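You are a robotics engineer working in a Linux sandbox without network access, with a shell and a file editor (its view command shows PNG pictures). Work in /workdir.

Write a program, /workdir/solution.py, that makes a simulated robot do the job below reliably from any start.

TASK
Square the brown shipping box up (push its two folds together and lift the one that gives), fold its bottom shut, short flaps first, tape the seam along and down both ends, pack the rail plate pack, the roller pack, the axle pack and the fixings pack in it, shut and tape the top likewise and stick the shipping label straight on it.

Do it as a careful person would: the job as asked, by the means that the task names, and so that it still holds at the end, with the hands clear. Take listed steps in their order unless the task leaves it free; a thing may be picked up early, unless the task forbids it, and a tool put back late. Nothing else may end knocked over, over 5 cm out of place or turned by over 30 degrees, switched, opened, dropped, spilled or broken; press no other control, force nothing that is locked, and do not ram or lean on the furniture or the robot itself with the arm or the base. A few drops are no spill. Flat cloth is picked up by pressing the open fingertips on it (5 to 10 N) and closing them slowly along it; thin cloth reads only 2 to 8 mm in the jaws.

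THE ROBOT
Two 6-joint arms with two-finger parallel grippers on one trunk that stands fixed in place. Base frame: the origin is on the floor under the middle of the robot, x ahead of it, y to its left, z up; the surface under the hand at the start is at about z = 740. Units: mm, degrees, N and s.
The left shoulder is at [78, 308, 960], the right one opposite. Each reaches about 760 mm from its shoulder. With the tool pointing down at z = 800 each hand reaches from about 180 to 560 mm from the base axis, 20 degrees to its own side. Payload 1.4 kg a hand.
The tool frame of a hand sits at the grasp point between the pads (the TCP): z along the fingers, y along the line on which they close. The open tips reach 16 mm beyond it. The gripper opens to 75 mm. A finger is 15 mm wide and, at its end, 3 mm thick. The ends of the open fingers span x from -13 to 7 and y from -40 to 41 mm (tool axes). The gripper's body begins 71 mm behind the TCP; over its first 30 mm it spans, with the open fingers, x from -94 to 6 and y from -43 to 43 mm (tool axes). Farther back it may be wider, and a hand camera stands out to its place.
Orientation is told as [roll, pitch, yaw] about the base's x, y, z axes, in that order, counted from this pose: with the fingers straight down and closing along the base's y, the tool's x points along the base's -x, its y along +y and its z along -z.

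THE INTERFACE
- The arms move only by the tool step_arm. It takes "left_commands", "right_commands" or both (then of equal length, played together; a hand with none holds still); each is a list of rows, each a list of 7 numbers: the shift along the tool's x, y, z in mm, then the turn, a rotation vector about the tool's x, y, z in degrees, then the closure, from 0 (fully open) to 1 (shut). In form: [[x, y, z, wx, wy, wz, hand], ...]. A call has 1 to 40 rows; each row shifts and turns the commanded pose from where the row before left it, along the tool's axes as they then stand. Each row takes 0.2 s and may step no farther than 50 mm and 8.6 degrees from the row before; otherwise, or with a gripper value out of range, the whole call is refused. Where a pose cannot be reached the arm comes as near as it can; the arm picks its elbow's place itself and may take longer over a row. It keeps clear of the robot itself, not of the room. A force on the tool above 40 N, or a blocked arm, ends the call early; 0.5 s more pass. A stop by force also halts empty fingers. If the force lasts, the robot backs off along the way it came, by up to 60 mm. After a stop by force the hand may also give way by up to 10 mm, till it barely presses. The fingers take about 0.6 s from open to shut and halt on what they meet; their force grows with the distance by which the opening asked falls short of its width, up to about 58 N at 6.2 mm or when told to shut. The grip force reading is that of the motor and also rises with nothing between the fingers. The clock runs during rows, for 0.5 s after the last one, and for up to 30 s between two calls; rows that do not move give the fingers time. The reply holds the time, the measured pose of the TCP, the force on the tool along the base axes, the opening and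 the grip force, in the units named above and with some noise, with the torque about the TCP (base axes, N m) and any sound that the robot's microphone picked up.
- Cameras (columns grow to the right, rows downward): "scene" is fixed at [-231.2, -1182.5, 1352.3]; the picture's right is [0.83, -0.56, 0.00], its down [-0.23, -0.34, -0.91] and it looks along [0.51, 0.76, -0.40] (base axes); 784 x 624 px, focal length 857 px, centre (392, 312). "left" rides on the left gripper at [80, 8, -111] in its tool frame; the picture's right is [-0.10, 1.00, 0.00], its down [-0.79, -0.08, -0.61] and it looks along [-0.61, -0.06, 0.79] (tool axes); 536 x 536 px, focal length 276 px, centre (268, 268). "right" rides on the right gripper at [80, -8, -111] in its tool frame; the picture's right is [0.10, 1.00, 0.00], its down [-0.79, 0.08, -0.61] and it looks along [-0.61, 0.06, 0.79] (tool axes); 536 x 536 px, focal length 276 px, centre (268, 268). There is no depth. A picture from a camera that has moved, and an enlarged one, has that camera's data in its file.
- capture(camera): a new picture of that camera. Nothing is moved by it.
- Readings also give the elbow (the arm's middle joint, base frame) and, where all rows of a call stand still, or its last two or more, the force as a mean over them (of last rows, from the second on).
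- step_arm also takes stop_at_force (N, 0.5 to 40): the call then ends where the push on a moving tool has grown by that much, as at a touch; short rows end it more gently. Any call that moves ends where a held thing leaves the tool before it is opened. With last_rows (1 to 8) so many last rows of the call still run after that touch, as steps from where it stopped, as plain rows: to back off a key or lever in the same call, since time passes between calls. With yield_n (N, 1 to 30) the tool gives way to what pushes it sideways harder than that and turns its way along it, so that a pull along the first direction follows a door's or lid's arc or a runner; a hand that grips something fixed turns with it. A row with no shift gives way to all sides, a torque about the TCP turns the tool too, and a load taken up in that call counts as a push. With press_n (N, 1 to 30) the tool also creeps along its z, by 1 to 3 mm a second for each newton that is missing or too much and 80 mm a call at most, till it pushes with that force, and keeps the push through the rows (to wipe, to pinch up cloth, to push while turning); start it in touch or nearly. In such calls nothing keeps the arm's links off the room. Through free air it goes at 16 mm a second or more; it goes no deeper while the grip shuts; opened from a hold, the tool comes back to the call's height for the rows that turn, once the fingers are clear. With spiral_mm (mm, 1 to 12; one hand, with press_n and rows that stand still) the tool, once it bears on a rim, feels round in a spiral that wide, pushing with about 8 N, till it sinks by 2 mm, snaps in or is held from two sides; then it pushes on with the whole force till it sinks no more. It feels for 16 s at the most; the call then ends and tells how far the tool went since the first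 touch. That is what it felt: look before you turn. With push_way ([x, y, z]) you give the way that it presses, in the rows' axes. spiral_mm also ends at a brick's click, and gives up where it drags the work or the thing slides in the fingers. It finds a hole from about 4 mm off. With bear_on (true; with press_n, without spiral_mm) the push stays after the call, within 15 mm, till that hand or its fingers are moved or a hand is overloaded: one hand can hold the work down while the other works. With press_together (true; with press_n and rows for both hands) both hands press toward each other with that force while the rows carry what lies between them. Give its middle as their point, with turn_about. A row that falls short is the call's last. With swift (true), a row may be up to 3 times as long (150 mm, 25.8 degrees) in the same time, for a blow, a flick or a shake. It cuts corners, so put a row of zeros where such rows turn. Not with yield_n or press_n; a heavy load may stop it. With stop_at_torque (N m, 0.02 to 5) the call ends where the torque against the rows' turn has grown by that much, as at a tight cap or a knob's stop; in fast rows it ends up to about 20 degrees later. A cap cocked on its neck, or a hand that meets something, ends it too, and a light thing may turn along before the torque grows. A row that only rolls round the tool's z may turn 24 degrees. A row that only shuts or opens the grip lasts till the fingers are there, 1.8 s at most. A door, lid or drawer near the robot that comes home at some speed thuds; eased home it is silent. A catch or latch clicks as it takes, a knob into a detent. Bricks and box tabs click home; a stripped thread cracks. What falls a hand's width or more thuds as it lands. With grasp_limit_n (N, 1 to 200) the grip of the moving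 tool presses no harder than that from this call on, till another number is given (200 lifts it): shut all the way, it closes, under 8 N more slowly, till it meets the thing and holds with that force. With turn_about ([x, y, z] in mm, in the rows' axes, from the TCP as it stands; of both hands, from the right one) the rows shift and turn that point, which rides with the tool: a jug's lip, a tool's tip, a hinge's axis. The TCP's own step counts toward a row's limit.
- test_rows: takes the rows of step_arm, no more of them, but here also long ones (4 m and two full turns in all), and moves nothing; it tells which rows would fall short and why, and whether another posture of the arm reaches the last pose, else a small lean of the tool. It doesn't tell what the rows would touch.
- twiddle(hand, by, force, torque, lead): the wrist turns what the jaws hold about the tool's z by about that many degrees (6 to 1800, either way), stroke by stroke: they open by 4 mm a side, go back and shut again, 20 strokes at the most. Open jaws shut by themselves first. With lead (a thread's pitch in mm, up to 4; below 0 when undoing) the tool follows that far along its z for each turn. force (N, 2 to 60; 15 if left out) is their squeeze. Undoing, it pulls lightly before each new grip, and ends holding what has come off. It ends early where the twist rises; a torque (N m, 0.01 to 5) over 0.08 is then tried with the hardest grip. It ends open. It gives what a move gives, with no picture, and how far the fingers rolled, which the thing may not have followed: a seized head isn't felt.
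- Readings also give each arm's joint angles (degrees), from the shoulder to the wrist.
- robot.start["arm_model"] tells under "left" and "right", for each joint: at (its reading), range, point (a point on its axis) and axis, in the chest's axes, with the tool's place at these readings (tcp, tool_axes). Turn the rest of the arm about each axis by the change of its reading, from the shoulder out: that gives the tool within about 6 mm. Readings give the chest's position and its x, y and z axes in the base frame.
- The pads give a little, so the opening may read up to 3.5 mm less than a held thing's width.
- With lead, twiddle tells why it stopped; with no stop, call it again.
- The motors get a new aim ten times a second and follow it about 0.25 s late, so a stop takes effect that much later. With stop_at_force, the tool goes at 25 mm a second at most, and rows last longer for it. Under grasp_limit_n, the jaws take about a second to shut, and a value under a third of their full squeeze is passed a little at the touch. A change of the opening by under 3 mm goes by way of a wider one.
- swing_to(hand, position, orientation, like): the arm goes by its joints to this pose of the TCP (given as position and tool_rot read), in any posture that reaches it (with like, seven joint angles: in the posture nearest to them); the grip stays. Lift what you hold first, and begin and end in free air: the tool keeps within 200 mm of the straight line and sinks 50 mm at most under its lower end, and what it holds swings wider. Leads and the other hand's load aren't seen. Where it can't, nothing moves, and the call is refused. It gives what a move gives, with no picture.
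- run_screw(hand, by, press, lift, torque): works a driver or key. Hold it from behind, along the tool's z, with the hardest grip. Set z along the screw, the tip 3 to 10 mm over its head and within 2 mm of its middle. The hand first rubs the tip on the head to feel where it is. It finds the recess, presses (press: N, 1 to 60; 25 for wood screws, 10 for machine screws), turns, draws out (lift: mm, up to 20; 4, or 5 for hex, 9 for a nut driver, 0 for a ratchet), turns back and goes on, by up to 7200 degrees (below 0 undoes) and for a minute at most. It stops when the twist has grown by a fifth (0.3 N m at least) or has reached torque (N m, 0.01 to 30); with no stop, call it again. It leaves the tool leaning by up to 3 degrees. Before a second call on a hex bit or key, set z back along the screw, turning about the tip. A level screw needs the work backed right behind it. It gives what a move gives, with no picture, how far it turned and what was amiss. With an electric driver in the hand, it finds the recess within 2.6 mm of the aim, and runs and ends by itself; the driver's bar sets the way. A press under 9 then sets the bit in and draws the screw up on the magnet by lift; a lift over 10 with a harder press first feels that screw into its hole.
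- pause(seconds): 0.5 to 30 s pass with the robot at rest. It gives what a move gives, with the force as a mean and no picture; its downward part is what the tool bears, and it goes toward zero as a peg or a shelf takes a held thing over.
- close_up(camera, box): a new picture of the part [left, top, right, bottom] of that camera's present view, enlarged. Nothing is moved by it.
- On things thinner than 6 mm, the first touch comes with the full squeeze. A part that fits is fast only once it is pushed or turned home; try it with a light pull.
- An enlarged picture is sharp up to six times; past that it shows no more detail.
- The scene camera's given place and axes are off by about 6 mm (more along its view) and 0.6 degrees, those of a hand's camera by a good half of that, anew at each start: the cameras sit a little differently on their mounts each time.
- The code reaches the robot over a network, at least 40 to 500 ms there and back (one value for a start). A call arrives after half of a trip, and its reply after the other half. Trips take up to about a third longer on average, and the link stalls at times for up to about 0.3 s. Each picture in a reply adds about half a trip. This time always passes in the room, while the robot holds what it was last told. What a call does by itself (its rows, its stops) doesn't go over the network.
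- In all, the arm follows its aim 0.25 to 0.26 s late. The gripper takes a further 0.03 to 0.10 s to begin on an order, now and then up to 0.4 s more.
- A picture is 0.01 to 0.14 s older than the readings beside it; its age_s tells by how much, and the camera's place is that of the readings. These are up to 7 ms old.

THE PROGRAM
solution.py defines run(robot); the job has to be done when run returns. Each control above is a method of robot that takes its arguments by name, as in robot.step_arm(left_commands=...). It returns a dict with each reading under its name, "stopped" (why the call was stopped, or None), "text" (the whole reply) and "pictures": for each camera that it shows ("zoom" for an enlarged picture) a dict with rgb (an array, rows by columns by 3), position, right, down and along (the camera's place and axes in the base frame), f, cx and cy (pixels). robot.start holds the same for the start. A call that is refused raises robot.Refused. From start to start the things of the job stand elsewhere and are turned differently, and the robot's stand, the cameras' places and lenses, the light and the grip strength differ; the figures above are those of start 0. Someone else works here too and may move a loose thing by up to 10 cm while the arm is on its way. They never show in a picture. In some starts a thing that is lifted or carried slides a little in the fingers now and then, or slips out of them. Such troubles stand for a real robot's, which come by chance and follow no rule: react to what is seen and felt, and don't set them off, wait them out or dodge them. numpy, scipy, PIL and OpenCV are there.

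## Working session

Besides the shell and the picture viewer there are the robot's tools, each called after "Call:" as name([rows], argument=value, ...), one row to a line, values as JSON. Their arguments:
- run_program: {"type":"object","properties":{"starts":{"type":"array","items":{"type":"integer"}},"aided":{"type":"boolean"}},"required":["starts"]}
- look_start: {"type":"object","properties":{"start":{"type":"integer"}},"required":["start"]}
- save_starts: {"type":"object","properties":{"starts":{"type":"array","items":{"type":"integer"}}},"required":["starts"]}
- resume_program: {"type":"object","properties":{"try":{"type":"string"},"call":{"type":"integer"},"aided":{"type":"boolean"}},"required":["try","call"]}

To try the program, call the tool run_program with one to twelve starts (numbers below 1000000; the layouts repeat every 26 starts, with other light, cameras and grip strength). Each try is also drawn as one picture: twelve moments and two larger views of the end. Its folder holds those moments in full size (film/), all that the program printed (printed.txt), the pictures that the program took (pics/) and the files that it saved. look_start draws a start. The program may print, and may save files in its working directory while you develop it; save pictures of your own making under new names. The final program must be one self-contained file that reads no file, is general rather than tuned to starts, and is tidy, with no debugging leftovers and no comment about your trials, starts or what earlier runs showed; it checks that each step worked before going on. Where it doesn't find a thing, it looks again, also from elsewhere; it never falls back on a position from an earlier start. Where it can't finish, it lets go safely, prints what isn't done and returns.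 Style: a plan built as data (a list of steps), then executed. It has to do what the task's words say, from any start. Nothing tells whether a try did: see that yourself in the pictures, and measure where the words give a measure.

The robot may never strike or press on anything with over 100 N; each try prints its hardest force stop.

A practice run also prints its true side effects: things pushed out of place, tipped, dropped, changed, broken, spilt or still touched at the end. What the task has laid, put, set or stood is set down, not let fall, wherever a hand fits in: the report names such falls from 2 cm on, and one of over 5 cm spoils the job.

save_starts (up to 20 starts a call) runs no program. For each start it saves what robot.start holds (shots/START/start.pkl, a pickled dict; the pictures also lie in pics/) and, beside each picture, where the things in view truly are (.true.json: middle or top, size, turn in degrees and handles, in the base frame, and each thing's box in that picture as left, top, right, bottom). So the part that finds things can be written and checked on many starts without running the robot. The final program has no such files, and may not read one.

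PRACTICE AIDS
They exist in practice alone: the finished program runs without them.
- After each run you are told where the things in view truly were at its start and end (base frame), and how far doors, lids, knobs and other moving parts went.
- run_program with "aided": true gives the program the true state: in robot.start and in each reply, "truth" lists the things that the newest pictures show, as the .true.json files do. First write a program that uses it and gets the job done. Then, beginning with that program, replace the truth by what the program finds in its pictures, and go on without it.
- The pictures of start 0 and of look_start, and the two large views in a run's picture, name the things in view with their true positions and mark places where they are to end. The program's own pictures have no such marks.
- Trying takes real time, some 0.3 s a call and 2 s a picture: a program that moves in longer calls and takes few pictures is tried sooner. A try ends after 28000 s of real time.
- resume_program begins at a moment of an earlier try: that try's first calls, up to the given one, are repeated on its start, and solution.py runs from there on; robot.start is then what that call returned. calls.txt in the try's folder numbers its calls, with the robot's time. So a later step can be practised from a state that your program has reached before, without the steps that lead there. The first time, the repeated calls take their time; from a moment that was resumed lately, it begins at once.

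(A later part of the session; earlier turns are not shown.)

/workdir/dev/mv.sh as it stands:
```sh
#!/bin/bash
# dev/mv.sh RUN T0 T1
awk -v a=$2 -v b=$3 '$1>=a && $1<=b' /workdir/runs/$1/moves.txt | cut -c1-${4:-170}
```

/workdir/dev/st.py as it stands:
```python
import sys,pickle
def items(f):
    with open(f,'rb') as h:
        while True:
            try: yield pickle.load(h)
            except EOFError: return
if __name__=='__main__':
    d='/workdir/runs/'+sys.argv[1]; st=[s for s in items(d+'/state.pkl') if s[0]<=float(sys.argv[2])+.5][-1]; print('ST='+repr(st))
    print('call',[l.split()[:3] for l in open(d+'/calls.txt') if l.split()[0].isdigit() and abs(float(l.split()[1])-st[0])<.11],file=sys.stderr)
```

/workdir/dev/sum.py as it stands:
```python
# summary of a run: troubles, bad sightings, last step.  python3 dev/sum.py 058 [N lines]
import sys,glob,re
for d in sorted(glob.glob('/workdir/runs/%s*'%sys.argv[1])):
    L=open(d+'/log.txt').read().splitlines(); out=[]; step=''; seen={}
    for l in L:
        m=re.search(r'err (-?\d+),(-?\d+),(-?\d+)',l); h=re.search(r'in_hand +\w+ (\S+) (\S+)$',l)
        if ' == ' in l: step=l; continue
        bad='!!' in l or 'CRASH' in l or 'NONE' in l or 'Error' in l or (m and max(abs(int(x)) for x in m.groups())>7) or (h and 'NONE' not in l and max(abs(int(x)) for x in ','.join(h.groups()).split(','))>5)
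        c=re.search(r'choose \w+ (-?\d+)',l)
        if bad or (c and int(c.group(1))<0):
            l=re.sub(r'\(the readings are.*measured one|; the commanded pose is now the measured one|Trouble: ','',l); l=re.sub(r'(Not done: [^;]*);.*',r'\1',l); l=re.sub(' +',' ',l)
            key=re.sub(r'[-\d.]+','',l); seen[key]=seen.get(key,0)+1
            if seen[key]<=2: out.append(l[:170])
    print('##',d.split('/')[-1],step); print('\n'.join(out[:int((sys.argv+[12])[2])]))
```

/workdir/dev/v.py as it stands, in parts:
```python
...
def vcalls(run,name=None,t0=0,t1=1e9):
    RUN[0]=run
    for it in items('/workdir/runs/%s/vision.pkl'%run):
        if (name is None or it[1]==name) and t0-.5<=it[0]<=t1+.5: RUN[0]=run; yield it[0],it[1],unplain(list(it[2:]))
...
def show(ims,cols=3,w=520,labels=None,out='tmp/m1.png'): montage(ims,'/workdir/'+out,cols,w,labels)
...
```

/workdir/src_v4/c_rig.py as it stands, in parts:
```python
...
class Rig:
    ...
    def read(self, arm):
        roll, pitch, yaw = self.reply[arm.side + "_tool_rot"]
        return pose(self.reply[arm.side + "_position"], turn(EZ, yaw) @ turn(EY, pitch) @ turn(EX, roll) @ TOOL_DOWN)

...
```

Call:
run_program(starts=[52,53,30,36,37,38,40,41], aided=true)

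```text
start 52: the program ran to its end; ended at 996 s after 548 calls; force stops 0; side effects: none; picture: runs/060_start52/film.png
truly, at the start (base frame, mm): brown shipping box middle [432.0, -244.0, 742.0], turned -62.0 degrees; rail plate pack middle [416.0, 10.0, 754.0], turned 92.0 degrees; brown shipping box inside top [393.0, -265.0, 828.0], turned -62.0 degrees; roller pack middle [324.0, 101.0, 755.0], turned 178.0 degrees; axle pack middle [361.0, 211.0, 751.0], turned -130.0 degrees; fixings pack middle [565.0, 173.0, 757.0], turned 147.0 degrees; shipping label middle [651.0, 13.0, 815.0], turned -81.0 degrees; brown shipping box left bottom flap middle [336.0, -256.0, 749.0], turned to 0.0 degrees (shut 90.0, open 0.0); brown shipping box left wall middle [416.0, -213.0, 749.0], turned to 2.0 degrees (shut 90.0, open 0.0); brown shipping box front bottom flap middle [350.0, -288.0, 742.0], turned to 0.0 degrees (shut 90.0, open 0.0); brown shipping box left top flap middle [495.0, -170.0, 749.0], turned to 0.0 degrees (shut 90.0, open 0.0); brown shipping box front top flap middle [515.0, -199.0, 742.0], turned to 0.0 degrees (shut 90.0, open 0.0); brown shipping box back bottom flap middle [430.0, -438.0, 752.0], turned to 0.0 degrees (shut 90.0, open 0.0); brown shipping box back wall middle [513.0, -394.0, 752.0], turned to 178.0 degrees (shut 90.0, open 0.0); brown shipping box right bottom flap middle [450.0, -467.0, 745.0], turned to -0.0 degrees (shut 90.0, open 0.0); brown shipping box right wall middle [529.0, -425.0, 745.0], turned to 2.0 degrees (shut 90.0, open 0.0)
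truly, at the end (base frame, mm): brown shipping box middle [453.0, -97.0, 792.0], turned -57.0 degrees; shipping label middle [336.0, -168.0, 845.0], turned -148.0 degrees; brown shipping box right top flap middle [424.0, -212.0, 839.0], turned to 89.9 degrees (shut 90.0, open 0.0); brown shipping box back top flap middle [345.0, -170.0, 843.0], turned to 90.1 degrees (shut 90.0, open 0.0); brown shipping box right wall middle [448.0, -248.0, 792.0], turned to 89.4 degrees (shut 90.0, open 0.0); brown shipping box back wall middle [309.0, -194.0, 792.0], turned to 90.6 degrees (shut 90.0, open 0.0); brown shipping box front top flap middle [417.0, -121.0, 843.0], turned to 90.2 degrees (shut 90.0, open 0.0); brown shipping box left top flap middle [338.0, -80.0, 839.0], turned to 89.9 degrees (shut 90.0, open 0.0); red tape gun middle [472.0, -626.0, 769.0], turned -10.0 degrees; brown shipping box left wall middle [314.0, -44.0, 792.0], turned to 89.4 degrees (shut 90.0, open 0.0)
truly, parts that move: brown shipping box left bottom flap turns from 90 (shut) to 0 (open) degrees: 0 at the start, 0 to 152.9 on the way, 89.7 at the end; brown shipping box left wall turns from 90 (shut) to 0 (open) degrees: 2 at the start, 2 to 133.8 on the way, 89.4 at the end; brown shipping box front bottom flap turns from 90 (shut) to 0 (open) degrees: 0 at the start, 0 to 90.4 on the way, 90 at the end; brown shipping box left top flap turns from 90 (shut) to 0 (open) degrees: 0 at the start, 0 to 90.2 on the way, 89.9 at the end; brown shipping box front top flap turns from 90 (shut) to 0 (open) degrees: 0 at the start, -7 to 90.3 on the way, 90.2 at the end; brown shipping box back bottom flap turns from 90 (shut) to 0 (open) degrees: 0 at the start, 0 to 90.3 on the way, 90 at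 the end; brown shipping box back wall turns from 90 (shut) to 0 (open) degrees: 178 at the start, 46.2 to 178 on the way, 90.6 at the end; brown shipping box right bottom flap turns from 90 (shut) to 0 (open) degrees: -0 at the start, -0 to 152.6 on the way, 89.7 at the end

start 53: the program ran to its end; ended at 1295 s after 741 calls; force stops 0; side effects: none; picture: runs/060_start53/film.png
truly, at the start (base frame, mm): brown shipping box middle [423.0, -149.0, 742.0], turned -66.0 degrees; rail plate pack middle [363.0, 20.0, 754.0], turned -1.0 degrees; brown shipping box inside top [382.0, -167.0, 828.0], turned -66.0 degrees; roller pack middle [373.0, 118.0, 755.0], turned -116.0 degrees; axle pack middle [506.0, 112.0, 751.0], turned -135.0 degrees; fixings pack middle [469.0, 275.0, 757.0], turned 101.0 degrees; shipping label middle [623.0, 0.0, 815.0], turned -60.0 degrees; brown shipping box left bottom flap middle [326.0, -153.0, 749.0], turned to 0.0 degrees (shut 90.0, open 0.0); brown shipping box front bottom flap middle [337.0, -187.0, 742.0], turned to 0.0 degrees (shut 90.0, open 0.0); brown shipping box left wall middle [409.0, -117.0, 749.0], turned to 2.0 degrees (shut 90.0, open 0.0); brown shipping box back bottom flap middle [405.0, -342.0, 752.0], turned to 0.0 degrees (shut 90.0, open 0.0); brown shipping box left top flap middle [491.0, -81.0, 749.0], turned to 0.0 degrees (shut 90.0, open 0.0); brown shipping box back wall middle [491.0, -305.0, 752.0], turned to 178.0 degrees (shut 90.0, open 0.0); brown shipping box front top flap middle [509.0, -111.0, 742.0], turned to 0.0 degrees (shut 90.0, open 0.0); brown shipping box right bottom flap middle [423.0, -373.0, 745.0], turned to -0.0 degrees (shut 90.0, open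 0.0); brown shipping box right wall middle [505.0, -337.0, 745.0], turned to 2.0 degrees (shut 90.0, open 0.0)
truly, at the end (base frame, mm): brown shipping box middle [464.0, -104.0, 792.0], turned -57.0 degrees; shipping label middle [623.0, 0.0, 815.0], turned -60.0 degrees; brown shipping box right top flap middle [435.0, -219.0, 839.0], turned to 90.0 degrees (shut 90.0, open 0.0); brown shipping box back top flap middle [356.0, -178.0, 843.0], turned to 90.2 degrees (shut 90.0, open 0.0); red tape gun middle [470.0, -451.0, 769.0], turned 41.0 degrees; brown shipping box right wall middle [459.0, -255.0, 792.0], turned to 89.4 degrees (shut 90.0, open 0.0); brown shipping box back wall middle [320.0, -202.0, 792.0], turned to 90.6 degrees (shut 90.0, open 0.0); brown shipping box front top flap middle [428.0, -128.0, 843.0], turned to 90.2 degrees (shut 90.0, open 0.0); brown shipping box left top flap middle [349.0, -87.0, 839.0], turned to 90.0 degrees (shut 90.0, open 0.0); brown shipping box back bottom flap middle [356.0, -178.0, 742.0], turned to 90.0 degrees (shut 90.0, open 0.0); brown shipping box left wall middle [324.0, -52.0, 792.0], turned to 89.4 degrees (shut 90.0, open 0.0)
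truly, parts that move: brown shipping box left bottom flap turns from 90 (shut) to 0 (open) degrees: 0 at the start, 0 to 154.1 on the way, 89.7 at the end; brown shipping box front bottom flap turns from 90 (shut) to 0 (open) degrees: 0 at the start, -1.5 to 90.4 on the way, 90 at the end; brown shipping box left wall turns from 90 (shut) to 0 (open) degrees: 2 at the start, 2 to 132.9 on the way, 89.4 at the end; brown shipping box back bottom flap turns from 90 (shut) to 0 (open) degrees: 0 at the start, -1.5 to 90.4 on the way, 90 at the end; brown shipping box left top flap turns from 90 (shut) to 0 (open) degrees: 0 at the start, 0 to 137.1 on the way, 90 at the end; brown shipping box back wall turns from 90 (shut) to 0 (open) degrees: 178 at the start, 47.1 to 178 on the way, 90.6 at the end; brown shipping box front top flap turns from 90 (shut) to 0 (open) degrees: 0 at the start, -4.5 to 90.3 on the way, 90.2 at the end; brown shipping box right bottom flap turns from 90 (shut) to 0 (open) degrees: -0 at the start, -0 to 152.5 on the way, 89.7 at the end

start 30: the program ran to its end; ended at 472 s after 241 calls; force stops 0; side effects: none; picture: runs/060_start30/film.png
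truly, at the start (base frame, mm): rail plate pack middle [355.0, 59.0, 754.0], turned 6.0 degrees; brown shipping box inside top [297.0, -120.0, 828.0], turned -86.0 degrees; roller pack middle [234.0, 142.0, 755.0], turned 167.0 degrees; axle pack middle [237.0, 275.0, 751.0], turned -145.0 degrees; fixings pack middle [346.0, 243.0, 757.0], turned 150.0 degrees; shipping label middle [496.0, 199.0, 815.0], turned -91.0 degrees; brown shipping box left bottom flap middle [250.0, -88.0, 749.0], turned to 0.0 degrees (shut 90.0, open 0.0); brown shipping box front bottom flap middle [248.0, -123.0, 742.0], turned to 0.0 degrees (shut 90.0, open 0.0); brown shipping box left wall middle [339.0, -82.0, 749.0], turned to 2.0 degrees (shut 90.0, open 0.0); brown shipping box left top flap middle [429.0, -76.0, 749.0], turned to 0.0 degrees (shut 90.0, open 0.0); brown shipping box front top flap middle [435.0, -111.0, 742.0], turned to 0.0 degrees (shut 90.0, open 0.0); brown shipping box back bottom flap middle [258.0, -292.0, 752.0], turned to 0.0 degrees (shut 90.0, open 0.0); brown shipping box back wall middle [352.0, -287.0, 752.0], turned to 178.0 degrees (shut 90.0, open 0.0); brown shipping box back top flap middle [446.0, -281.0, 752.0], turned to 0.0 degrees (shut 90.0, open 0.0); leaflet middle [635.0, -168.0, 873.0], turned -95.0 degrees; label feeder middle [522.0, 198.0, 777.0], turned -91.0 degrees
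truly, at the end (base frame, mm): brown shipping box middle [276.0, -17.0, 876.0], turned -89.0 degrees; rail plate pack middle [399.0, 366.0, 754.0], turned 10.0 degrees; brown shipping box inside top [363.0, -17.0, 921.0], turned -89.0 degrees; roller pack middle [234.0, 146.0, 755.0], turned 166.0 degrees; axle pack middle [237.0, 275.0, 751.0], turned -145.0 degrees; fixings pack middle [346.0, 243.0, 757.0], turned 150.0 degrees; shipping label middle [496.0, 199.0, 815.0], turned -91.0 degrees; red tape gun middle [395.0, -519.0, 769.0], turned 20.0 degrees; brown shipping box left bottom flap middle [361.0, 59.0, 916.0], turned to 99.0 degrees (shut 90.0, open 0.0); brown shipping box left wall middle [362.0, 102.0, 876.0], turned to 87.7 degrees (shut 90.0, open 0.0); brown shipping box back bottom flap middle [451.0, -22.0, 970.0], turned to -1.5 degrees (shut 90.0, open 0.0); label feeder middle [522.0, 198.0, 777.0], turned -91.0 degrees; brown shipping box front bottom flap middle [275.0, -17.0, 970.0], turned to -1.5 degrees (shut 90.0, open 0.0); brown shipping box back wall middle [450.0, -22.0, 876.0], turned to 92.3 degrees (shut 90.0, open 0.0); brown shipping box left top flap middle [362.0, 102.0, 787.0], turned to -0.0 degrees (shut 90.0, open 0.0); brown shipping box right bottom flap middle [365.0, -99.0, 916.0], turned to 99.0 degrees (shut 90.0, open 0.0)
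truly, parts that move: brown shipping box left bottom flap turns from 90 (shut) to 0 (open) degrees: 0 at the start, 0 to 153.6 on the way, 99 at the end; brown shipping box front bottom flap turns from 90 (shut) to 0 (open) degrees: 0 at the start, -1.5 to 0.5 on the way, -1.5 at the end; brown shipping box left wall turns from 90 (shut) to 0 (open) degrees: 2 at the start, 2 to 133.7 on the way, 87.7 at the end; brown shipping box left top flap turns from 90 (shut) to 0 (open) degrees: 0 at the start, 0 to 0 on the way, -0 at the end; brown shipping box front top flap turns from 90 (shut) to 0 (open) degrees: 0 at the start, 0 to 1.3 on the way, 0.6 at the end; brown shipping box back bottom flap turns from 90 (shut) to 0 (open) degrees: 0 at the start, -1.5 to 0 on the way, -1.5 at the end; brown shipping box back wall turns from 90 (shut) to 0 (open) degrees: 178 at the start, 46.3 to 178 on the way, 92.3 at the end; brown shipping box back top flap turns from 90 (shut) to 0 (open) degrees: 0 at the start, 0 to 0.5 on the way, 0.5 at the end

start 36: the program ran to its end; ended at 1257 s after 720 calls; force stops 0; side effects: none; picture: runs/060_start36/film.png
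truly, at the start (base frame, mm): brown shipping box middle [447.0, -71.0, 742.0], turned -100.0 degrees; rail plate pack middle [502.0, 234.0, 754.0], turned -9.0 degrees; brown shipping box inside top [403.0, -64.0, 828.0], turned -100.0 degrees; roller pack middle [292.0, 145.0, 755.0], turned 153.0 degrees; axle pack middle [253.0, 15.0, 751.0], turned -91.0 degrees; fixings pack middle [340.0, 296.0, 757.0], turned -12.0 degrees; shipping label middle [570.0, 120.0, 815.0], turned -90.0 degrees; brown shipping box left bottom flap middle [365.0, -21.0, 749.0], turned to 0.0 degrees (shut 90.0, open 0.0); brown shipping box front bottom flap middle [355.0, -55.0, 742.0], turned to 0.0 degrees (shut 90.0, open 0.0); label feeder middle [596.0, 120.0, 777.0], turned -90.0 degrees; brown shipping box back bottom flap middle [326.0, -223.0, 752.0], turned to 0.0 degrees (shut 90.0, open 0.0); brown shipping box left wall middle [453.0, -36.0, 749.0], turned to 2.0 degrees (shut 90.0, open 0.0); brown shipping box right bottom flap middle [324.0, -258.0, 745.0], turned to -0.0 degrees (shut 90.0, open 0.0); brown shipping box back wall middle [419.0, -239.0, 752.0], turned to 178.0 degrees (shut 90.0, open 0.0); brown shipping box right wall middle [413.0, -273.0, 745.0], turned to 2.0 degrees (shut 90.0, open 0.0); brown shipping box left top flap middle [542.0, -51.0, 749.0], turned to 0.0 degrees (shut 90.0, open 0.0)
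truly, at the end (base frame, mm): brown shipping box middle [453.0, -88.0, 792.0], turned -54.0 degrees; shipping label middle [570.0, 120.0, 815.0], turned -90.0 degrees; brown shipping box right top flap middle [429.0, -203.0, 839.0], turned to 90.0 degrees (shut 90.0, open 0.0); brown shipping box back top flap middle [348.0, -165.0, 843.0], turned to 90.2 degrees (shut 90.0, open 0.0); red tape gun middle [449.0, -493.0, 769.0], turned 41.0 degrees; brown shipping box right wall middle [454.0, -238.0, 792.0], turned to 89.4 degrees (shut 90.0, open 0.0); brown shipping box back wall middle [313.0, -191.0, 792.0], turned to 90.6 degrees (shut 90.0, open 0.0); brown shipping box front top flap middle [418.0, -113.0, 843.0], turned to 90.3 degrees (shut 90.0, open 0.0); brown shipping box left top flap middle [337.0, -75.0, 839.0], turned to 90.0 degrees (shut 90.0, open 0.0); brown shipping box left wall middle [312.0, -40.0, 792.0], turned to 89.4 degrees (shut 90.0, open 0.0); brown shipping box right bottom flap middle [429.0, -203.0, 745.0], turned to 89.7 degrees (shut 90.0, open 0.0); label feeder middle [596.0, 120.0, 777.0], turned -90.0 degrees
truly, parts that move: brown shipping box left bottom flap turns from 90 (shut) to 0 (open) degrees: 0 at the start, 0 to 154.7 on the way, 89.7 at the end; brown shipping box front bottom flap turns from 90 (shut) to 0 (open) degrees: 0 at the start, -1.5 to 90.4 on the way, 90 at the end; brown shipping box back bottom flap turns from 90 (shut) to 0 (open) degrees: 0 at the start, -1.5 to 90.4 on the way, 90 at the end; brown shipping box left wall turns from 90 (shut) to 0 (open) degrees: 2 at the start, 2 to 134.2 on the way, 89.4 at the end; brown shipping box right bottom flap turns from 90 (shut) to 0 (open) degrees: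 -0 at the start, -0 to 150.5 on the way, 89.7 at the end; brown shipping box back wall turns from 90 (shut) to 0 (open) degrees: 178 at the start, 45.8 to 178 on the way, 90.6 at the end; brown shipping box right wall turns from 90 (shut) to 0 (open) degrees: 2 at the start, 2 to 134.2 on the way, 89.4 at the end; brown shipping box left top flap turns from 90 (shut) to 0 (open) degrees: 0 at the start, 0 to 90.1 on the way, 90 at the end

start 37: the program ran to its end; ended at 494 s after 234 calls; force stops 0; side effects: none; picture: runs/060_start37/film.png
truly, at the start (base frame, mm): brown shipping box middle [517.0, -124.0, 742.0], turned -94.0 degrees; rail plate pack middle [622.0, 241.0, 754.0], turned 12.0 degrees; brown shipping box inside top [472.0, -122.0, 828.0], turned -94.0 degrees; roller pack middle [427.0, 121.0, 755.0], turned -127.0 degrees; axle pack middle [571.0, 65.0, 751.0], turned 122.0 degrees; fixings pack middle [465.0, 229.0, 757.0], turned 130.0 degrees; shipping label middle [728.0, 0.0, 815.0], turned -64.0 degrees; brown shipping box left bottom flap middle [429.0, -84.0, 749.0], turned to 0.0 degrees (shut 90.0, open 0.0); brown shipping box front bottom flap middle [423.0, -119.0, 742.0], turned to 0.0 degrees (shut 90.0, open 0.0); brown shipping box left wall middle [519.0, -89.0, 749.0], turned to 2.0 degrees (shut 90.0, open 0.0); brown shipping box back bottom flap middle [413.0, -288.0, 752.0], turned to 0.0 degrees (shut 90.0, open 0.0); brown shipping box right bottom flap middle [414.0, -323.0, 745.0], turned to -0.0 degrees (shut 90.0, open 0.0); brown shipping box back wall middle [506.0, -294.0, 752.0], turned to 178.0 degrees (shut 90.0, open 0.0); brown shipping box left top flap middle [609.0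, -95.0, 749.0], turned to 0.0 degrees (shut 90.0, open 0.0); brown shipping box right wall middle [504.0, -329.0, 745.0], turned to 2.0 degrees (shut 90.0, open 0.0); brown shipping box front top flap middle [610.0, -130.0, 742.0], turned to 0.0 degrees (shut 90.0, open 0.0)
truly, at the end (base frame, mm): brown shipping box middle [413.0, -80.0, 876.0], turned -43.0 degrees; roller pack middle [430.0, 360.0, 755.0], turned -171.0 degrees; shipping label middle [728.0, 0.0, 815.0], turned -64.0 degrees; brown shipping box back bottom flap middle [513.0, 24.0, 959.0], turned to 43.3 degrees (shut 90.0, open 0.0); brown shipping box left bottom flap middle [416.0, 36.0, 920.0], turned to 94.0 degrees (shut 90.0, open 0.0); brown shipping box left wall middle [384.0, 66.0, 876.0], turned to 89.4 degrees (shut 90.0, open 0.0); red tape gun middle [471.0, -510.0, 769.0], turned 43.0 degrees; brown shipping box back wall middle [533.0, 46.0, 876.0], turned to 90.6 degrees (shut 90.0, open 0.0); brown shipping box front bottom flap middle [414.0, -80.0, 970.0], turned to 1.0 degrees (shut 90.0, open 0.0); brown shipping box left top flap middle [384.0, 66.0, 787.0], turned to -0.0 degrees (shut 90.0, open 0.0); brown shipping box right bottom flap middle [531.0, -71.0, 922.0], turned to 91.9 degrees (shut 90.0, open 0.0); brown shipping box back top flap middle [533.0, 45.0, 783.0], turned to 1.5 degrees (shut 90.0, open 0.0); brown shipping box right wall middle [562.0, -101.0, 876.0], turned to 89.4 degrees (shut 90.0, open 0.0)
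truly, parts that move: brown shipping box left bottom flap turns from 90 (shut) to 0 (open) degrees: 0 at the start, 0 to 154.6 on the way, 94 at the end; brown shipping box front bottom flap turns from 90 (shut) to 0 (open) degrees: 0 at the start, -1.5 to 7.1 on the way, 1 at the end; brown shipping box left wall turns from 90 (shut) to 0 (open) degrees: 2 at the start, 2 to 134.9 on the way, 89.4 at the end; brown shipping box back bottom flap turns from 90 (shut) to 0 (open) degrees: 0 at the start, -1.4 to 90.4 on the way, 43.3 at the end; brown shipping box right bottom flap turns from 90 (shut) to 0 (open) degrees: -0 at the start, -0 to 151.5 on the way, 91.9 at the end; brown shipping box back wall turns from 90 (shut) to 0 (open) degrees: 178 at the start, 45.1 to 178 on the way, 90.6 at the end; brown shipping box left top flap turns from 90 (shut) to 0 (open) degrees: 0 at the start, 0 to 0 on the way, -0 at the end; brown shipping box right wall turns from 90 (shut) to 0 (open) degrees: 2 at the start, 2 to 134.9 on the way, 89.4 at the end

start 38: the program ran to its end; ended at 489 s after 211 calls; force stops 0; side effects: none; picture: runs/060_start38/film.png
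truly, at the start (base frame, mm): rail plate pack middle [352.0, 151.0, 754.0], turned -126.0 degrees; brown shipping box inside top [408.0, -290.0, 828.0], turned -84.0 degrees; roller pack middle [374.0, -76.0, 755.0], turned -114.0 degrees; axle pack middle [467.0, 166.0, 751.0], turned 61.0 degrees; fixings pack middle [565.0, 219.0, 757.0], turned 138.0 degrees; shipping label middle [509.0, 27.0, 815.0], turned -92.0 degrees; brown shipping box left bottom flap middle [359.0, -260.0, 749.0], turned to 0.0 degrees (shut 90.0, open 0.0); brown shipping box front bottom flap middle [359.0, -295.0, 742.0], turned to 0.0 degrees (shut 90.0, open 0.0); brown shipping box left wall middle [449.0, -251.0, 749.0], turned to 2.0 degrees (shut 90.0, open 0.0); brown shipping box back bottom flap middle [376.0, -464.0, 752.0], turned to 0.0 degrees (shut 90.0, open 0.0); brown shipping box left top flap middle [538.0, -242.0, 749.0], turned to 0.0 degrees (shut 90.0, open 0.0); brown shipping box front top flap middle [546.0, -276.0, 742.0], turned to 0.0 degrees (shut 90.0, open 0.0); brown shipping box back wall middle [470.0, -455.0, 752.0], turned to 178.0 degrees (shut 90.0, open 0.0); brown shipping box right bottom flap middle [384.0, -499.0, 745.0], turned to -0.0 degrees (shut 90.0, open 0.0); brown shipping box right wall middle [473.0, -490.0, 745.0], turned to 2.0 degrees (shut 90.0, open 0.0); brown shipping box back top flap middle [563.0, -445.0, 752.0], turned to 0.0 degrees (shut 90.0, open 0.0)
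truly, at the end (base frame, mm): brown shipping box middle [284.0, -47.0, 862.0], turned -80.0 degrees; roller pack middle [392.0, 278.0, 755.0], turned -4.0 degrees; shipping label middle [509.0, 28.0, 815.0], turned -92.0 degrees; brown shipping box left bottom flap middle [302.0, 70.0, 981.0], turned to -0.0 degrees (shut 90.0, open 0.0); brown shipping box left wall middle [341.0, 77.0, 900.0], turned to 83.5 degrees (shut 90.0, open 0.0); red tape gun middle [537.0, -677.0, 769.0], turned 1.0 degrees; brown shipping box back bottom flap middle [399.0, -46.0, 1022.0], turned to 0.0 degrees (shut 90.0, open 0.0); brown shipping box back wall middle [440.0, -39.0, 938.0], turned to 96.5 degrees (shut 90.0, open 0.0); brown shipping box left top flap middle [380.0, 83.0, 819.0], turned to 1.1 degrees (shut 90.0, open 0.0); brown shipping box back top flap middle [481.0, -32.0, 854.0], turned to -1.2 degrees (shut 90.0, open 0.0); label feeder middle [535.0, 27.0, 777.0], turned -92.0 degrees; brown shipping box front bottom flap middle [244.0, -54.0, 946.0], turned to 1.0 degrees (shut 90.0, open 0.0); brown shipping box right bottom flap middle [343.0, -170.0, 980.0], turned to -0.0 degrees (shut 90.0, open 0.0)
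truly, parts that move: brown shipping box left bottom flap turns from 90 (shut) to 0 (open) degrees: 0 at the start, 0 to 0 on the way, -0 at the end; brown shipping box front bottom flap turns from 90 (shut) to 0 (open) degrees: 0 at the start, 0 to 1.3 on the way, 1 at the end; brown shipping box left wall turns from 90 (shut) to 0 (open) degrees: 2 at the start, 2 to 132.8 on the way, 83.5 at the end; brown shipping box back bottom flap turns from 90 (shut) to 0 (open) degrees: 0 at the start, 0 to 0 on the way, 0 at the end; brown shipping box left top flap turns from 90 (shut) to 0 (open) degrees: 0 at the start, 0 to 6.9 on the way, 1.1 at the end; brown shipping box front top flap turns from 90 (shut) to 0 (open) degrees: 0 at the start, -0.2 to 2 on the way, 2 at the end; brown shipping box back wall turns from 90 (shut) to 0 (open) degrees: 178 at the start, 47.2 to 178 on the way, 96.5 at the end; brown shipping box right bottom flap turns from 90 (shut) to 0 (open) degrees: -0 at the start, -0 to -0 on the way, -0 at the end

start 40: the program ran to its end; ended at 815 s after 453 calls; force stops 4, the hardest at 43 N; side effects: none; picture: runs/060_start40/film.png
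truly, at the start (base frame, mm): brown shipping box middle [495.0, -165.0, 742.0], turned -90.0 degrees; rail plate pack middle [437.0, -3.0, 754.0], turned -173.0 degrees; brown shipping box inside top [450.0, -165.0, 828.0], turned -90.0 degrees; roller pack middle [385.0, 73.0, 755.0], turned -167.0 degrees; axle pack middle [592.0, 191.0, 751.0], turned -78.0 degrees; fixings pack middle [385.0, 225.0, 757.0], turned 149.0 degrees; shipping label middle [670.0, 70.0, 815.0], turned -90.0 degrees; brown shipping box front bottom flap middle [401.0, -165.0, 742.0], turned to 0.0 degrees (shut 90.0, open 0.0); brown shipping box left bottom flap middle [405.0, -130.0, 749.0], turned to 0.0 degrees (shut 90.0, open 0.0); brown shipping box back bottom flap middle [401.0, -335.0, 752.0], turned to 0.0 degrees (shut 90.0, open 0.0); brown shipping box right bottom flap middle [405.0, -370.0, 745.0], turned to -0.0 degrees (shut 90.0, open 0.0); brown shipping box left wall middle [495.0, -130.0, 749.0], turned to 2.0 degrees (shut 90.0, open 0.0); brown shipping box back wall middle [495.0, -335.0, 752.0], turned to 178.0 degrees (shut 90.0, open 0.0); brown shipping box right wall middle [495.0, -370.0, 745.0], turned to 2.0 degrees (shut 90.0, open 0.0); brown shipping box left top flap middle [585.0, -130.0, 749.0], turned to 0.0 degrees (shut 90.0, open 0.0); brown shipping box front top flap middle [589.0, -165.0, 742.0], turned to 0.0 degrees (shut 90.0, open 0.0)
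truly, at the end (base frame, mm): brown shipping box middle [490.0, -5.0, 792.0], turned -93.0 degrees; rail plate pack middle [433.0, -2.0, 761.0], turned 86.0 degrees; axle pack middle [376.0, 1.0, 788.0], turned -94.0 degrees; fixings pack middle [434.0, -5.0, 792.0], turned 87.0 degrees; shipping label middle [670.0, 70.0, 815.0], turned -90.0 degrees; brown shipping box left top flap middle [409.0, 117.0, 882.0], turned to 1.4 degrees (shut 90.0, open 0.0); brown shipping box back top flap middle [321.0, -2.0, 886.0], turned to 6.1 degrees (shut 90.0, open 0.0); brown shipping box left wall middle [409.0, 118.0, 792.0], turned to 87.8 degrees (shut 90.0, open 0.0); red tape gun middle [457.0, -500.0, 769.0], turned 39.0 degrees; brown shipping box right top flap middle [397.0, -124.0, 882.0], turned to 1.4 degrees (shut 90.0, open 0.0); brown shipping box front top flap middle [490.0, -5.0, 886.0], turned to -0.3 degrees (shut 90.0, open 0.0); brown shipping box left bottom flap middle [409.0, 75.0, 745.0], turned to 89.7 degrees (shut 90.0, open 0.0); brown shipping box back wall middle [316.0, -2.0, 792.0], turned to 92.2 degrees (shut 90.0, open 0.0); brown shipping box right wall middle [396.0, -125.0, 792.0], turned to 87.8 degrees (shut 90.0, open 0.0); brown shipping box back bottom flap middle [359.0, -4.0, 742.0], turned to 90.0 degrees (shut 90.0, open 0.0)
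truly, parts that move: brown shipping box front bottom flap turns from 90 (shut) to 0 (open) degrees: 0 at the start, -1.4 to 90.4 on the way, 90 at the end; brown shipping box left bottom flap turns from 90 (shut) to 0 (open) degrees: 0 at the start, 0 to 154.4 on the way, 89.7 at the end; brown shipping box back bottom flap turns from 90 (shut) to 0 (open) degrees: 0 at the start, -1.4 to 90.3 on the way, 90 at the end; brown shipping box right bottom flap turns from 90 (shut) to 0 (open) degrees: -0 at the start, -0 to 151.8 on the way, 89.7 at the end; brown shipping box left wall turns from 90 (shut) to 0 (open) degrees: 2 at the start, 2 to 134 on the way, 87.8 at the end; brown shipping box back wall turns from 90 (shut) to 0 (open) degrees: 178 at the start, 46 to 178 on the way, 92.2 at the end; brown shipping box right wall turns from 90 (shut) to 0 (open) degrees: 2 at the start, 2 to 134 on the way, 87.8 at the end; brown shipping box left top flap turns from 90 (shut) to 0 (open) degrees: 0 at the start, 0 to 2.3 on the way, 1.4 at the end

start 41: the program ran to its end; ended at 602 s after 288 calls; force stops 0; side effects: none; picture: runs/060_start41/film.png
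truly, at the start (base frame, mm): brown shipping box middle [522.0, -90.0, 742.0], turned -96.0 degrees; rail plate pack middle [569.0, 78.0, 754.0], turned 4.0 degrees; brown shipping box inside top [478.0, -85.0, 828.0], turned -96.0 degrees; roller pack middle [471.0, 159.0, 755.0], turned -2.0 degrees; axle pack middle [487.0, 263.0, 751.0], turned 147.0 degrees; fixings pack middle [581.0, 176.0, 757.0], turned 175.0 degrees; shipping label middle [743.0, 169.0, 815.0], turned -89.0 degrees; brown shipping box front bottom flap middle [429.0, -79.0, 742.0], turned to 0.0 degrees (shut 90.0, open 0.0); brown shipping box left bottom flap middle [437.0, -45.0, 749.0], turned to 0.0 degrees (shut 90.0, open 0.0); brown shipping box back bottom flap middle [410.0, -248.0, 752.0], turned to 0.0 degrees (shut 90.0, open 0.0); brown shipping box right bottom flap middle [410.0, -283.0, 745.0], turned to -0.0 degrees (shut 90.0, open 0.0); brown shipping box left wall middle [526.0, -55.0, 749.0], turned to 2.0 degrees (shut 90.0, open 0.0); brown shipping box back wall middle [503.0, -258.0, 752.0], turned to 178.0 degrees (shut 90.0, open 0.0); brown shipping box front top flap middle [615.0, -100.0, 742.0], turned to 0.0 degrees (shut 90.0, open 0.0); brown shipping box left top flap middle [616.0, -65.0, 749.0], turned to 0.0 degrees (shut 90.0, open 0.0); brown shipping box back top flap middle [597.0, -269.0, 752.0], turned to 0.0 degrees (shut 90.0, open 0.0)
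truly, at the end (base frame, mm): brown shipping box middle [405.0, -184.0, 876.0], turned -55.0 degrees; rail plate pack middle [462.0, 358.0, 754.0], turned 8.0 degrees; brown shipping box inside top [476.0, -134.0, 921.0], turned -55.0 degrees; roller pack middle [471.0, 159.0, 755.0], turned -2.0 degrees; axle pack middle [487.0, 263.0, 751.0], turned 147.0 degrees; fixings pack middle [581.0, 176.0, 757.0], turned 175.0 degrees; shipping label middle [743.0, 169.0, 815.0], turned -89.0 degrees; brown shipping box front bottom flap middle [433.0, -164.0, 953.0], turned to 53.4 degrees (shut 90.0, open 0.0); brown shipping box right bottom flap middle [525.0, -200.0, 921.0], turned to 93.3 degrees (shut 90.0, open 0.0); red tape gun middle [448.0, -499.0, 769.0], turned 41.0 degrees; brown shipping box right wall middle [548.0, -236.0, 876.0], turned to 87.7 degrees (shut 90.0, open 0.0); brown shipping box left wall middle [407.0, -37.0, 876.0], turned to 87.7 degrees (shut 90.0, open 0.0); brown shipping box left bottom flap middle [431.0, -73.0, 920.0], turned to 94.0 degrees (shut 90.0, open 0.0); brown shipping box back bottom flap middle [522.0, -109.0, 953.0], turned to 53.4 degrees (shut 90.0, open 0.0); brown shipping box front top flap middle [405.0, -184.0, 783.0], turned to -0.1 degrees (shut 90.0, open 0.0); brown shipping box right top flap middle [548.0, -236.0, 786.0], turned to 0.0 degrees (shut 90.0, open 0.0)
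truly, parts that move: brown shipping box front bottom flap turns from 90 (shut) to 0 (open) degrees: 0 at the start, 0 to 90.4 on the way, 53.4 at the end; brown shipping box left bottom flap turns from 90 (shut) to 0 (open) degrees: 0 at the start, 0 to 154.5 on the way, 94 at the end; brown shipping box back bottom flap turns from 90 (shut) to 0 (open) degrees: 0 at the start, 0 to 90.4 on the way, 53.4 at the end; brown shipping box right bottom flap turns from 90 (shut) to 0 (open) degrees: -0 at the start, -0 to 153.2 on the way, 93.3 at the end; brown shipping box left wall turns from 90 (shut) to 0 (open) degrees: 2 at the start, 2 to 135 on the way, 87.7 at the end; brown shipping box back wall turns from 90 (shut) to 0 (open) degrees: 178 at the start, 45 to 178 on the way, 92.3 at the end; brown shipping box front top flap turns from 90 (shut) to 0 (open) degrees: 0 at the start, -3.2 to 1 on the way, -0.1 at the end; brown shipping box left top flap turns from 90 (shut) to 0 (open) degrees: 0 at the start, 0 to 0 on the way, -0 at the end
```

```bash
cd /workdir; python3 dev/sum.py 060 9
```

```text
## 060_start30 451 == look_again (618)
69 pack 16 NONE q0.16/9.4 ['axle']
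69 pack 3 axle 228,306,33 err -6,31,-2 q0.45/3.0
69 pack 16 NONE q0.16/3.1 ['fixings']
69 pack 3 NONE q0.31/3.9 ['fixings']
114 pack 6 fixi 339,271,150 err -4,28,0 q0.37/1.8
166 !! there is no free way for the left arm @clear_work_place>set_pack_aside>travel
180 pack 3 NONE q0.06/3.9 ['rail plate']
180 pack 3 NONE q0.05/15.0 ['rail plate']
197 pack 6 rail 392,397,10 err -4,31,0 q0.07/14.2
## 060_start36 1256 == see_gun (1660)
114 pack 2 roll 408,363,10 err 9,-2,0 q0.24/3.4
555 pack 2 rail 382,211,-15 err 8,-2,0 q1.00/1.1
594 pack 2 roll 407,364,10 err 8,-1,0 q1.00/1.1
627 pack 3 axle 506,364,8 err 8,-2,0 q0.33/2.6
659 pack 2 fixi 351,290,-12 err 8,-1,0 q1.00/1.3
904 !! the tape does not run along the whole seam and down both ends @tape_seam
1018 !! the tape does not run along the whole seam and down both ends @tape_seam
1256 !! Not done: tape the top
## 060_start37 474 == look_again (669)
236 box 2 T1 445,-29,-88 s-2 0,0,0,0 err -1,-8,-1 q0.15/12.1 W85 b0/0/0/0 t0/0/?/?
248 !! the box is no longer where it was @fold_short_flaps>expect_box
418 !! stopped in row 6 (right hand): the held thing left the tool @tape_seam>take_gun>move
456 !! there is no free way for the right arm @tape_seam>roll_tape_on>travel
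474 box 3 NONE q0.27/3.1 []
474 box 3 NONE q0.26/3.1 []
493 !! the box is not to be seen @look_again>see_box>seek
493 !! Not done: tape the bottom
## 060_start38 462 == look_again (628)
113 !! stopped in row 4 (left hand): the held thing left the tool @clear_work_place>set_pack_aside>take_pack>move
281 !! the box does not stay square @square_box
422 box 2 NONE q0.02/21.4 []
422 box 3 NONE q0.05/7.5 []
450 !! the box is not to be seen @turn_box>carry_box>see_box>seek
487 !! the box is not to be seen @look_again>see_box>seek
487 !! Not done: stand the box bottom up
## 060_start40 815 == see_gun (1096)
334 !! the near flap does not fold @fold_long_flaps>push_long_flap
743 !! stopped in row 12 (right hand): the force on the tool passed its limit at 43 N @fold_short_flaps>bend>move
764 !! stopped in row 11 (right hand): the force on the tool passed its limit at 42 N @fold_short_flaps>bend>move
815 !! Not done: fold the top's short flaps
## 060_start41 602 == see_pack fixings (794)
63 feeder 16 142,539,-81 err -602,363,-82 q0.46/2.0
186 box 1 NONE q0.81/19.3 []
186 box 3 NONE q0.53/7.4 []
186 !! the box is not to be seen @turn_box>carry_box>expect_box>see_box>seek
225 box 3 T1 456,-30,-90 s-2 0,0,0,0 err 7,-10,1 q0.25/1.6 W89 b0/0/0/0 t0/0/?/?
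237 !! the box is no longer where it was @fold_short_flaps>expect_box
246 box 3 T1 456,-29,-91 s-1 0,0,0,0 err 7,-9,0 q0.83/0.9 W89 b0/0/0/0 t0/?/?/0
261 !! the box is no longer where it was @fold_short_flaps>expect_box
271 box 3 T1 456,-28,-91 s-1 0,0,0,0 err 7,-8,1 q0.83/0.9 W89 b0/0/0/0 t0/?/?/?
## 060_start52 991 == hands_clear (1381)
250 box 2 T0 362,-24,-98 s5 0,0,0,0 err 2,9,0 q0.96/3.9 W91 b0/0/?/0 t0/1/?/0
996 !! The box is packed, taped and labelled. 
## 060_start53 1295 == see_gun (1765)
627 !! the fingers have missed the axle pack @put_in_box>take_pack
672 !! stopped in row 4 (left hand): the held thing left the tool @put_in_box>take_pack>move
946 !! sound travel heard: thud
946 !! stopped in row 29 (right hand): the held thing left the tool @tape_seam>lay_gun_down>travel>move
1081 !! the tape does not run along the whole seam and down both ends @tape_seam
1115 in_hand gun -5,0,-2 0,34,0
1148 !! text right hand out of reach, approached as far as the arm can: row 4 (row 4: the arm would meet the other arm; short by 6.0 mm and 1.0 degrees)
1148 !! a pose was out of reach @tape_seam>roll_tape_on>roll>move
1166 gun 3 NONE q0.27/7.2 []
```

```bash
cd /workdir && ls runs/060_start52/film | tr '\n' ' '; for r in 30 41; do echo "## $r"; grep "!!\|board\|calib\|feeder" runs/060_start$r/log.txt | cut -c1-150; done; for r in 52 53 36 37 38 40; do grep "calib" runs/060_start$r/log.txt; done
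```

```text
00_0s.png 01_33s.png 02_96s.png 03_136s.png 04_190s.png 05_292s.png 06_467s.png 07_567s.png 08_736s.png 09_865s.png 10_921s.png 11_996s.png ## 30
69 calibrated q0.93/6.0 3,0 1,1,4,-3 2,1,-1,5
69   board 536,-152,-3 edges 168,500
69   feeder 16 491,201,-1 err -2,2,0 q0.83/0.9
166 !! Trouble: there is no free way for the left arm @clear_work_place>set_pack_aside>travel
397 !! Trouble: the box is not to be seen @fold_short_flaps>see_box>seek
440 !! Trouble: the box is no longer where it was @fold_short_flaps>expect_box
471 !! Trouble: the box is not to be seen @look_again>see_box>seek
471 !! Not done: fold the bottom's short flaps; turn the box for shutting its bottom; fold the bottom's long flaps; tape the bottom; turn the box over
## 41
63 calibrated q0.90/5.9 -1,-7 -1,0,2,-5 -4,2,-3,-9
63   board 820,-224,-12 edges 368,500
63   feeder 16 142,539,-81 err -602,363,-82 q0.46/2.0
186 !! Trouble: the box is not to be seen @turn_box>carry_box>expect_box>see_box>seek
237 !! Trouble: the box is no longer where it was @fold_short_flaps>expect_box
261 !! Trouble: the box is no longer where it was @fold_short_flaps>expect_box
286 !! Trouble: the box is no longer where it was @fold_short_flaps>expect_box
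368 !! Trouble: the box is not to be seen @fold_long_flaps>expect_box>see_box>seek
475 !! Trouble: there is no free way for the left arm @tape_seam>roll_tape_on>hold_seam>travel
513 !! Trouble: there is no free way for the left arm @tape_seam>roll_tape_on>hold_seam>travel
549 !! Trouble: there is no free way for the left arm @tape_seam>roll_tape_on>hold_seam>travel
586 !! Trouble: there is no free way for the left arm @tape_seam>roll_tape_on>hold_seam>travel
602 !! Not done: tape the bottom; turn the box over; put the rail plate pack in; see that the rail plate pack lies right; put the roller pack in; see 
63 calibrated q0.93/5.0 2,0 2,0,1,6 -2,0,-2,-8
62 calibrated q0.94/5.1 11,-1 4,-2,8,9 2,-1,6,0
63 calibrated q0.94/5.1 -3,5 -2,-3,3,1 -1,-2,0,0
66 calibrated q0.90/5.3 -2,-3 0,-1,3,3 -3,2,1,-8
70 calibrated q0.95/5.2 3,-3 1,3,-1,4 -2,-1,-2,-9
62 calibrated q0.91/5.4 6,-6 0,1,2,-5 2,3,0,5
```

View /workdir/runs/060_start52/film.png

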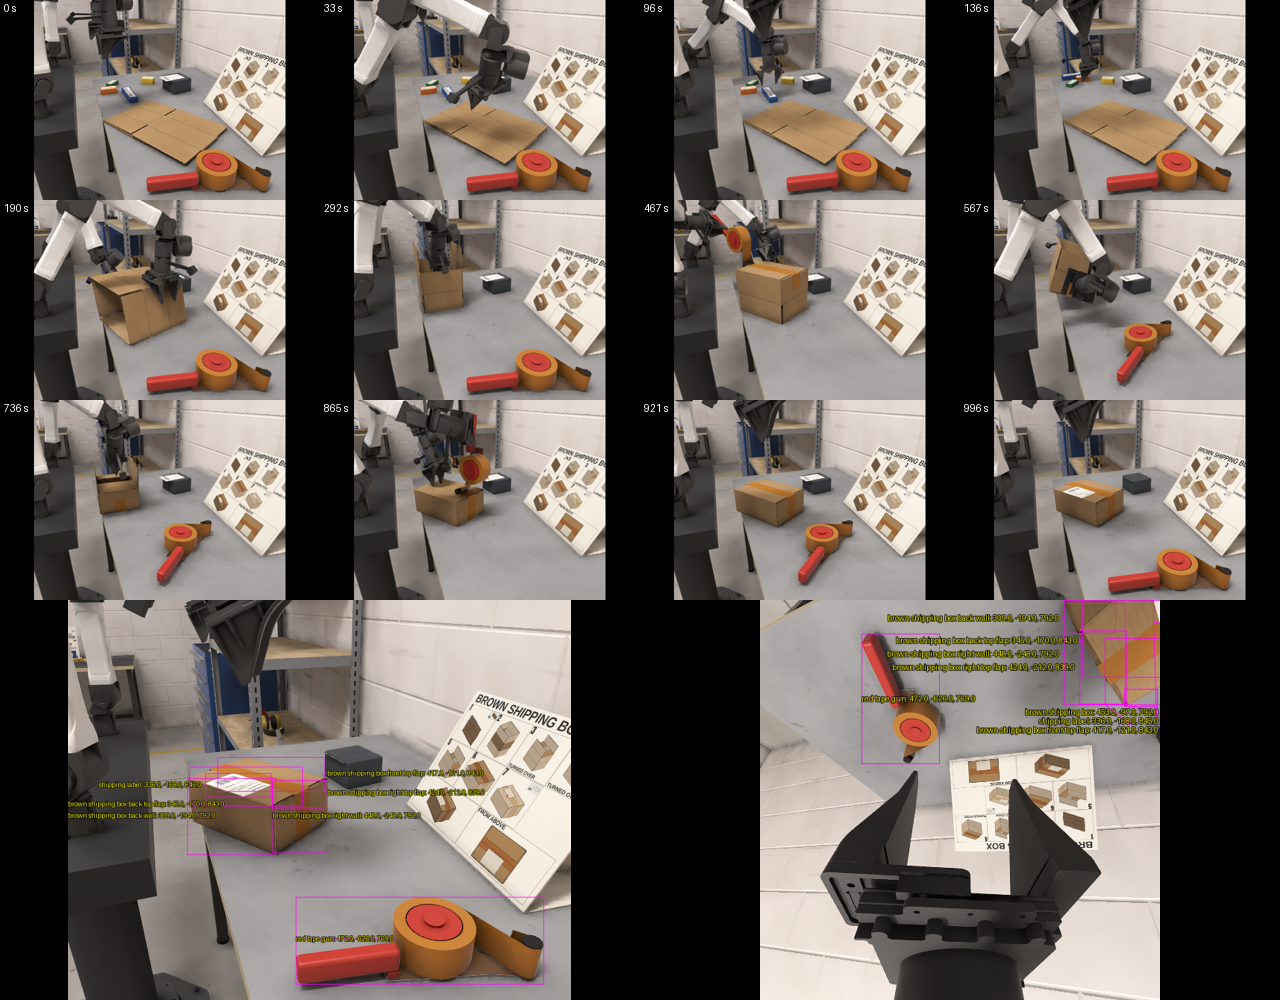

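```bash
cd /workdir && awk '$1>=805 && $1<=905' runs/060_start36/log.txt | cut -c1-130; dev/mv.sh 060_start36 822 880 110 | grep -v "^[0-9]*  " | sed 's/ [bt][-0-9?]*\/[-0-9?\/]*//g'; cat > tmp/p1.py <<'E'
exec(open('/workdir/dev/v.py').read())
t,_,(pics,box)=list(vcalls('060_start36','taped',880,905))[-1]
show([p.raw[...,::-1] for p in pics[:9]],5,330)
E
python3 tmp/p1.py
```

```text
809   pin 28 -84,72,48,-35,-87
823   in_hand  gun -4,0,-1 0,0,0
823   box 2 T3 384,-144,-55 s-1 90,90,90,90 err -2,0,-1 q0.77/0.5 W89 b89/89/90/90 t90/90/90/90
886   gun 2 593,-453,39 err -3,-1,-1 q0.98/1.4
886   box 2 T3 385,-146,-55 s-1 90,90,90,90 err -1,-2,0 q0.95/1.5 W89 b?/89/90/90 t90/90/90/90
886   taped 0 False
886   taped 3 False
894   taped 3 False
898   taped 6 False
904   taped 9 False
904 !! Trouble: the tape does not run along the whole seam and down both ends @tape_seam
904 == let_go (1185)
823 travel R 178,0,70 F0,0,-3 
825 roll R 147,0,56 F2,1,-4 |
826 roll R 141,-1,56 F0,1,-5 
828 roll R 121,-4,55 F5,-1,-2  heard: rip
829 roll R 122,-2,73 F6,-1,-5  heard: rip
830 roll R 122,-2,97 F6,0,-5  heard: rip
832 roll R 66,-12,120 F0,-1,-4  heard: rip
834 roll R 105,7,115 F2,1,3 
836 roll R 92,3,115 F1,0,2 
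837 roll R 60,-2,116 F1,0,2  heard: rip
839 roll R 28,-1,115 F2,0,2  heard: rip
840 roll_tape L -72,0,131 F0,1,0 
843 travel L -83,73,136 F-1,0,1 
845 roll_tape L -87,73,107 F0,1,11 
847 roll R -9,-5,112 F1,-1,2  heard: rip
850 roll R -38,-6,111 F0,1,2  heard: rip
852 roll R -69,-5,113 F0,0,2  heard: rip, rip
855 roll R -102,-1,113 F2,0,1  heard: rip
856 roll R -143,2,97 F3,-2,-3  heard: rip
858 roll R -149,2,98 F2,0,-3 
858 roll R -141,3,99 F-1,0,-4 
860 roll R -128,-6,109 F-6,1,-2 L -89,73,106 F1,0,13  heard: rip
861 roll R -127,2,109 F-7,-2,4 L -88,73,106 F3,-1,12 
863 roll R -128,7,106 F-7,-1,10 L -88,73,106 F2,-1,11 
866 roll_tape R -189,-1,144 F0,0,-6 L -87,73,107 F0,0,12 
867 roll_tape L -84,71,133 F2,1,-1 
879 travel R 373,0,106 F0,1,-4 
```

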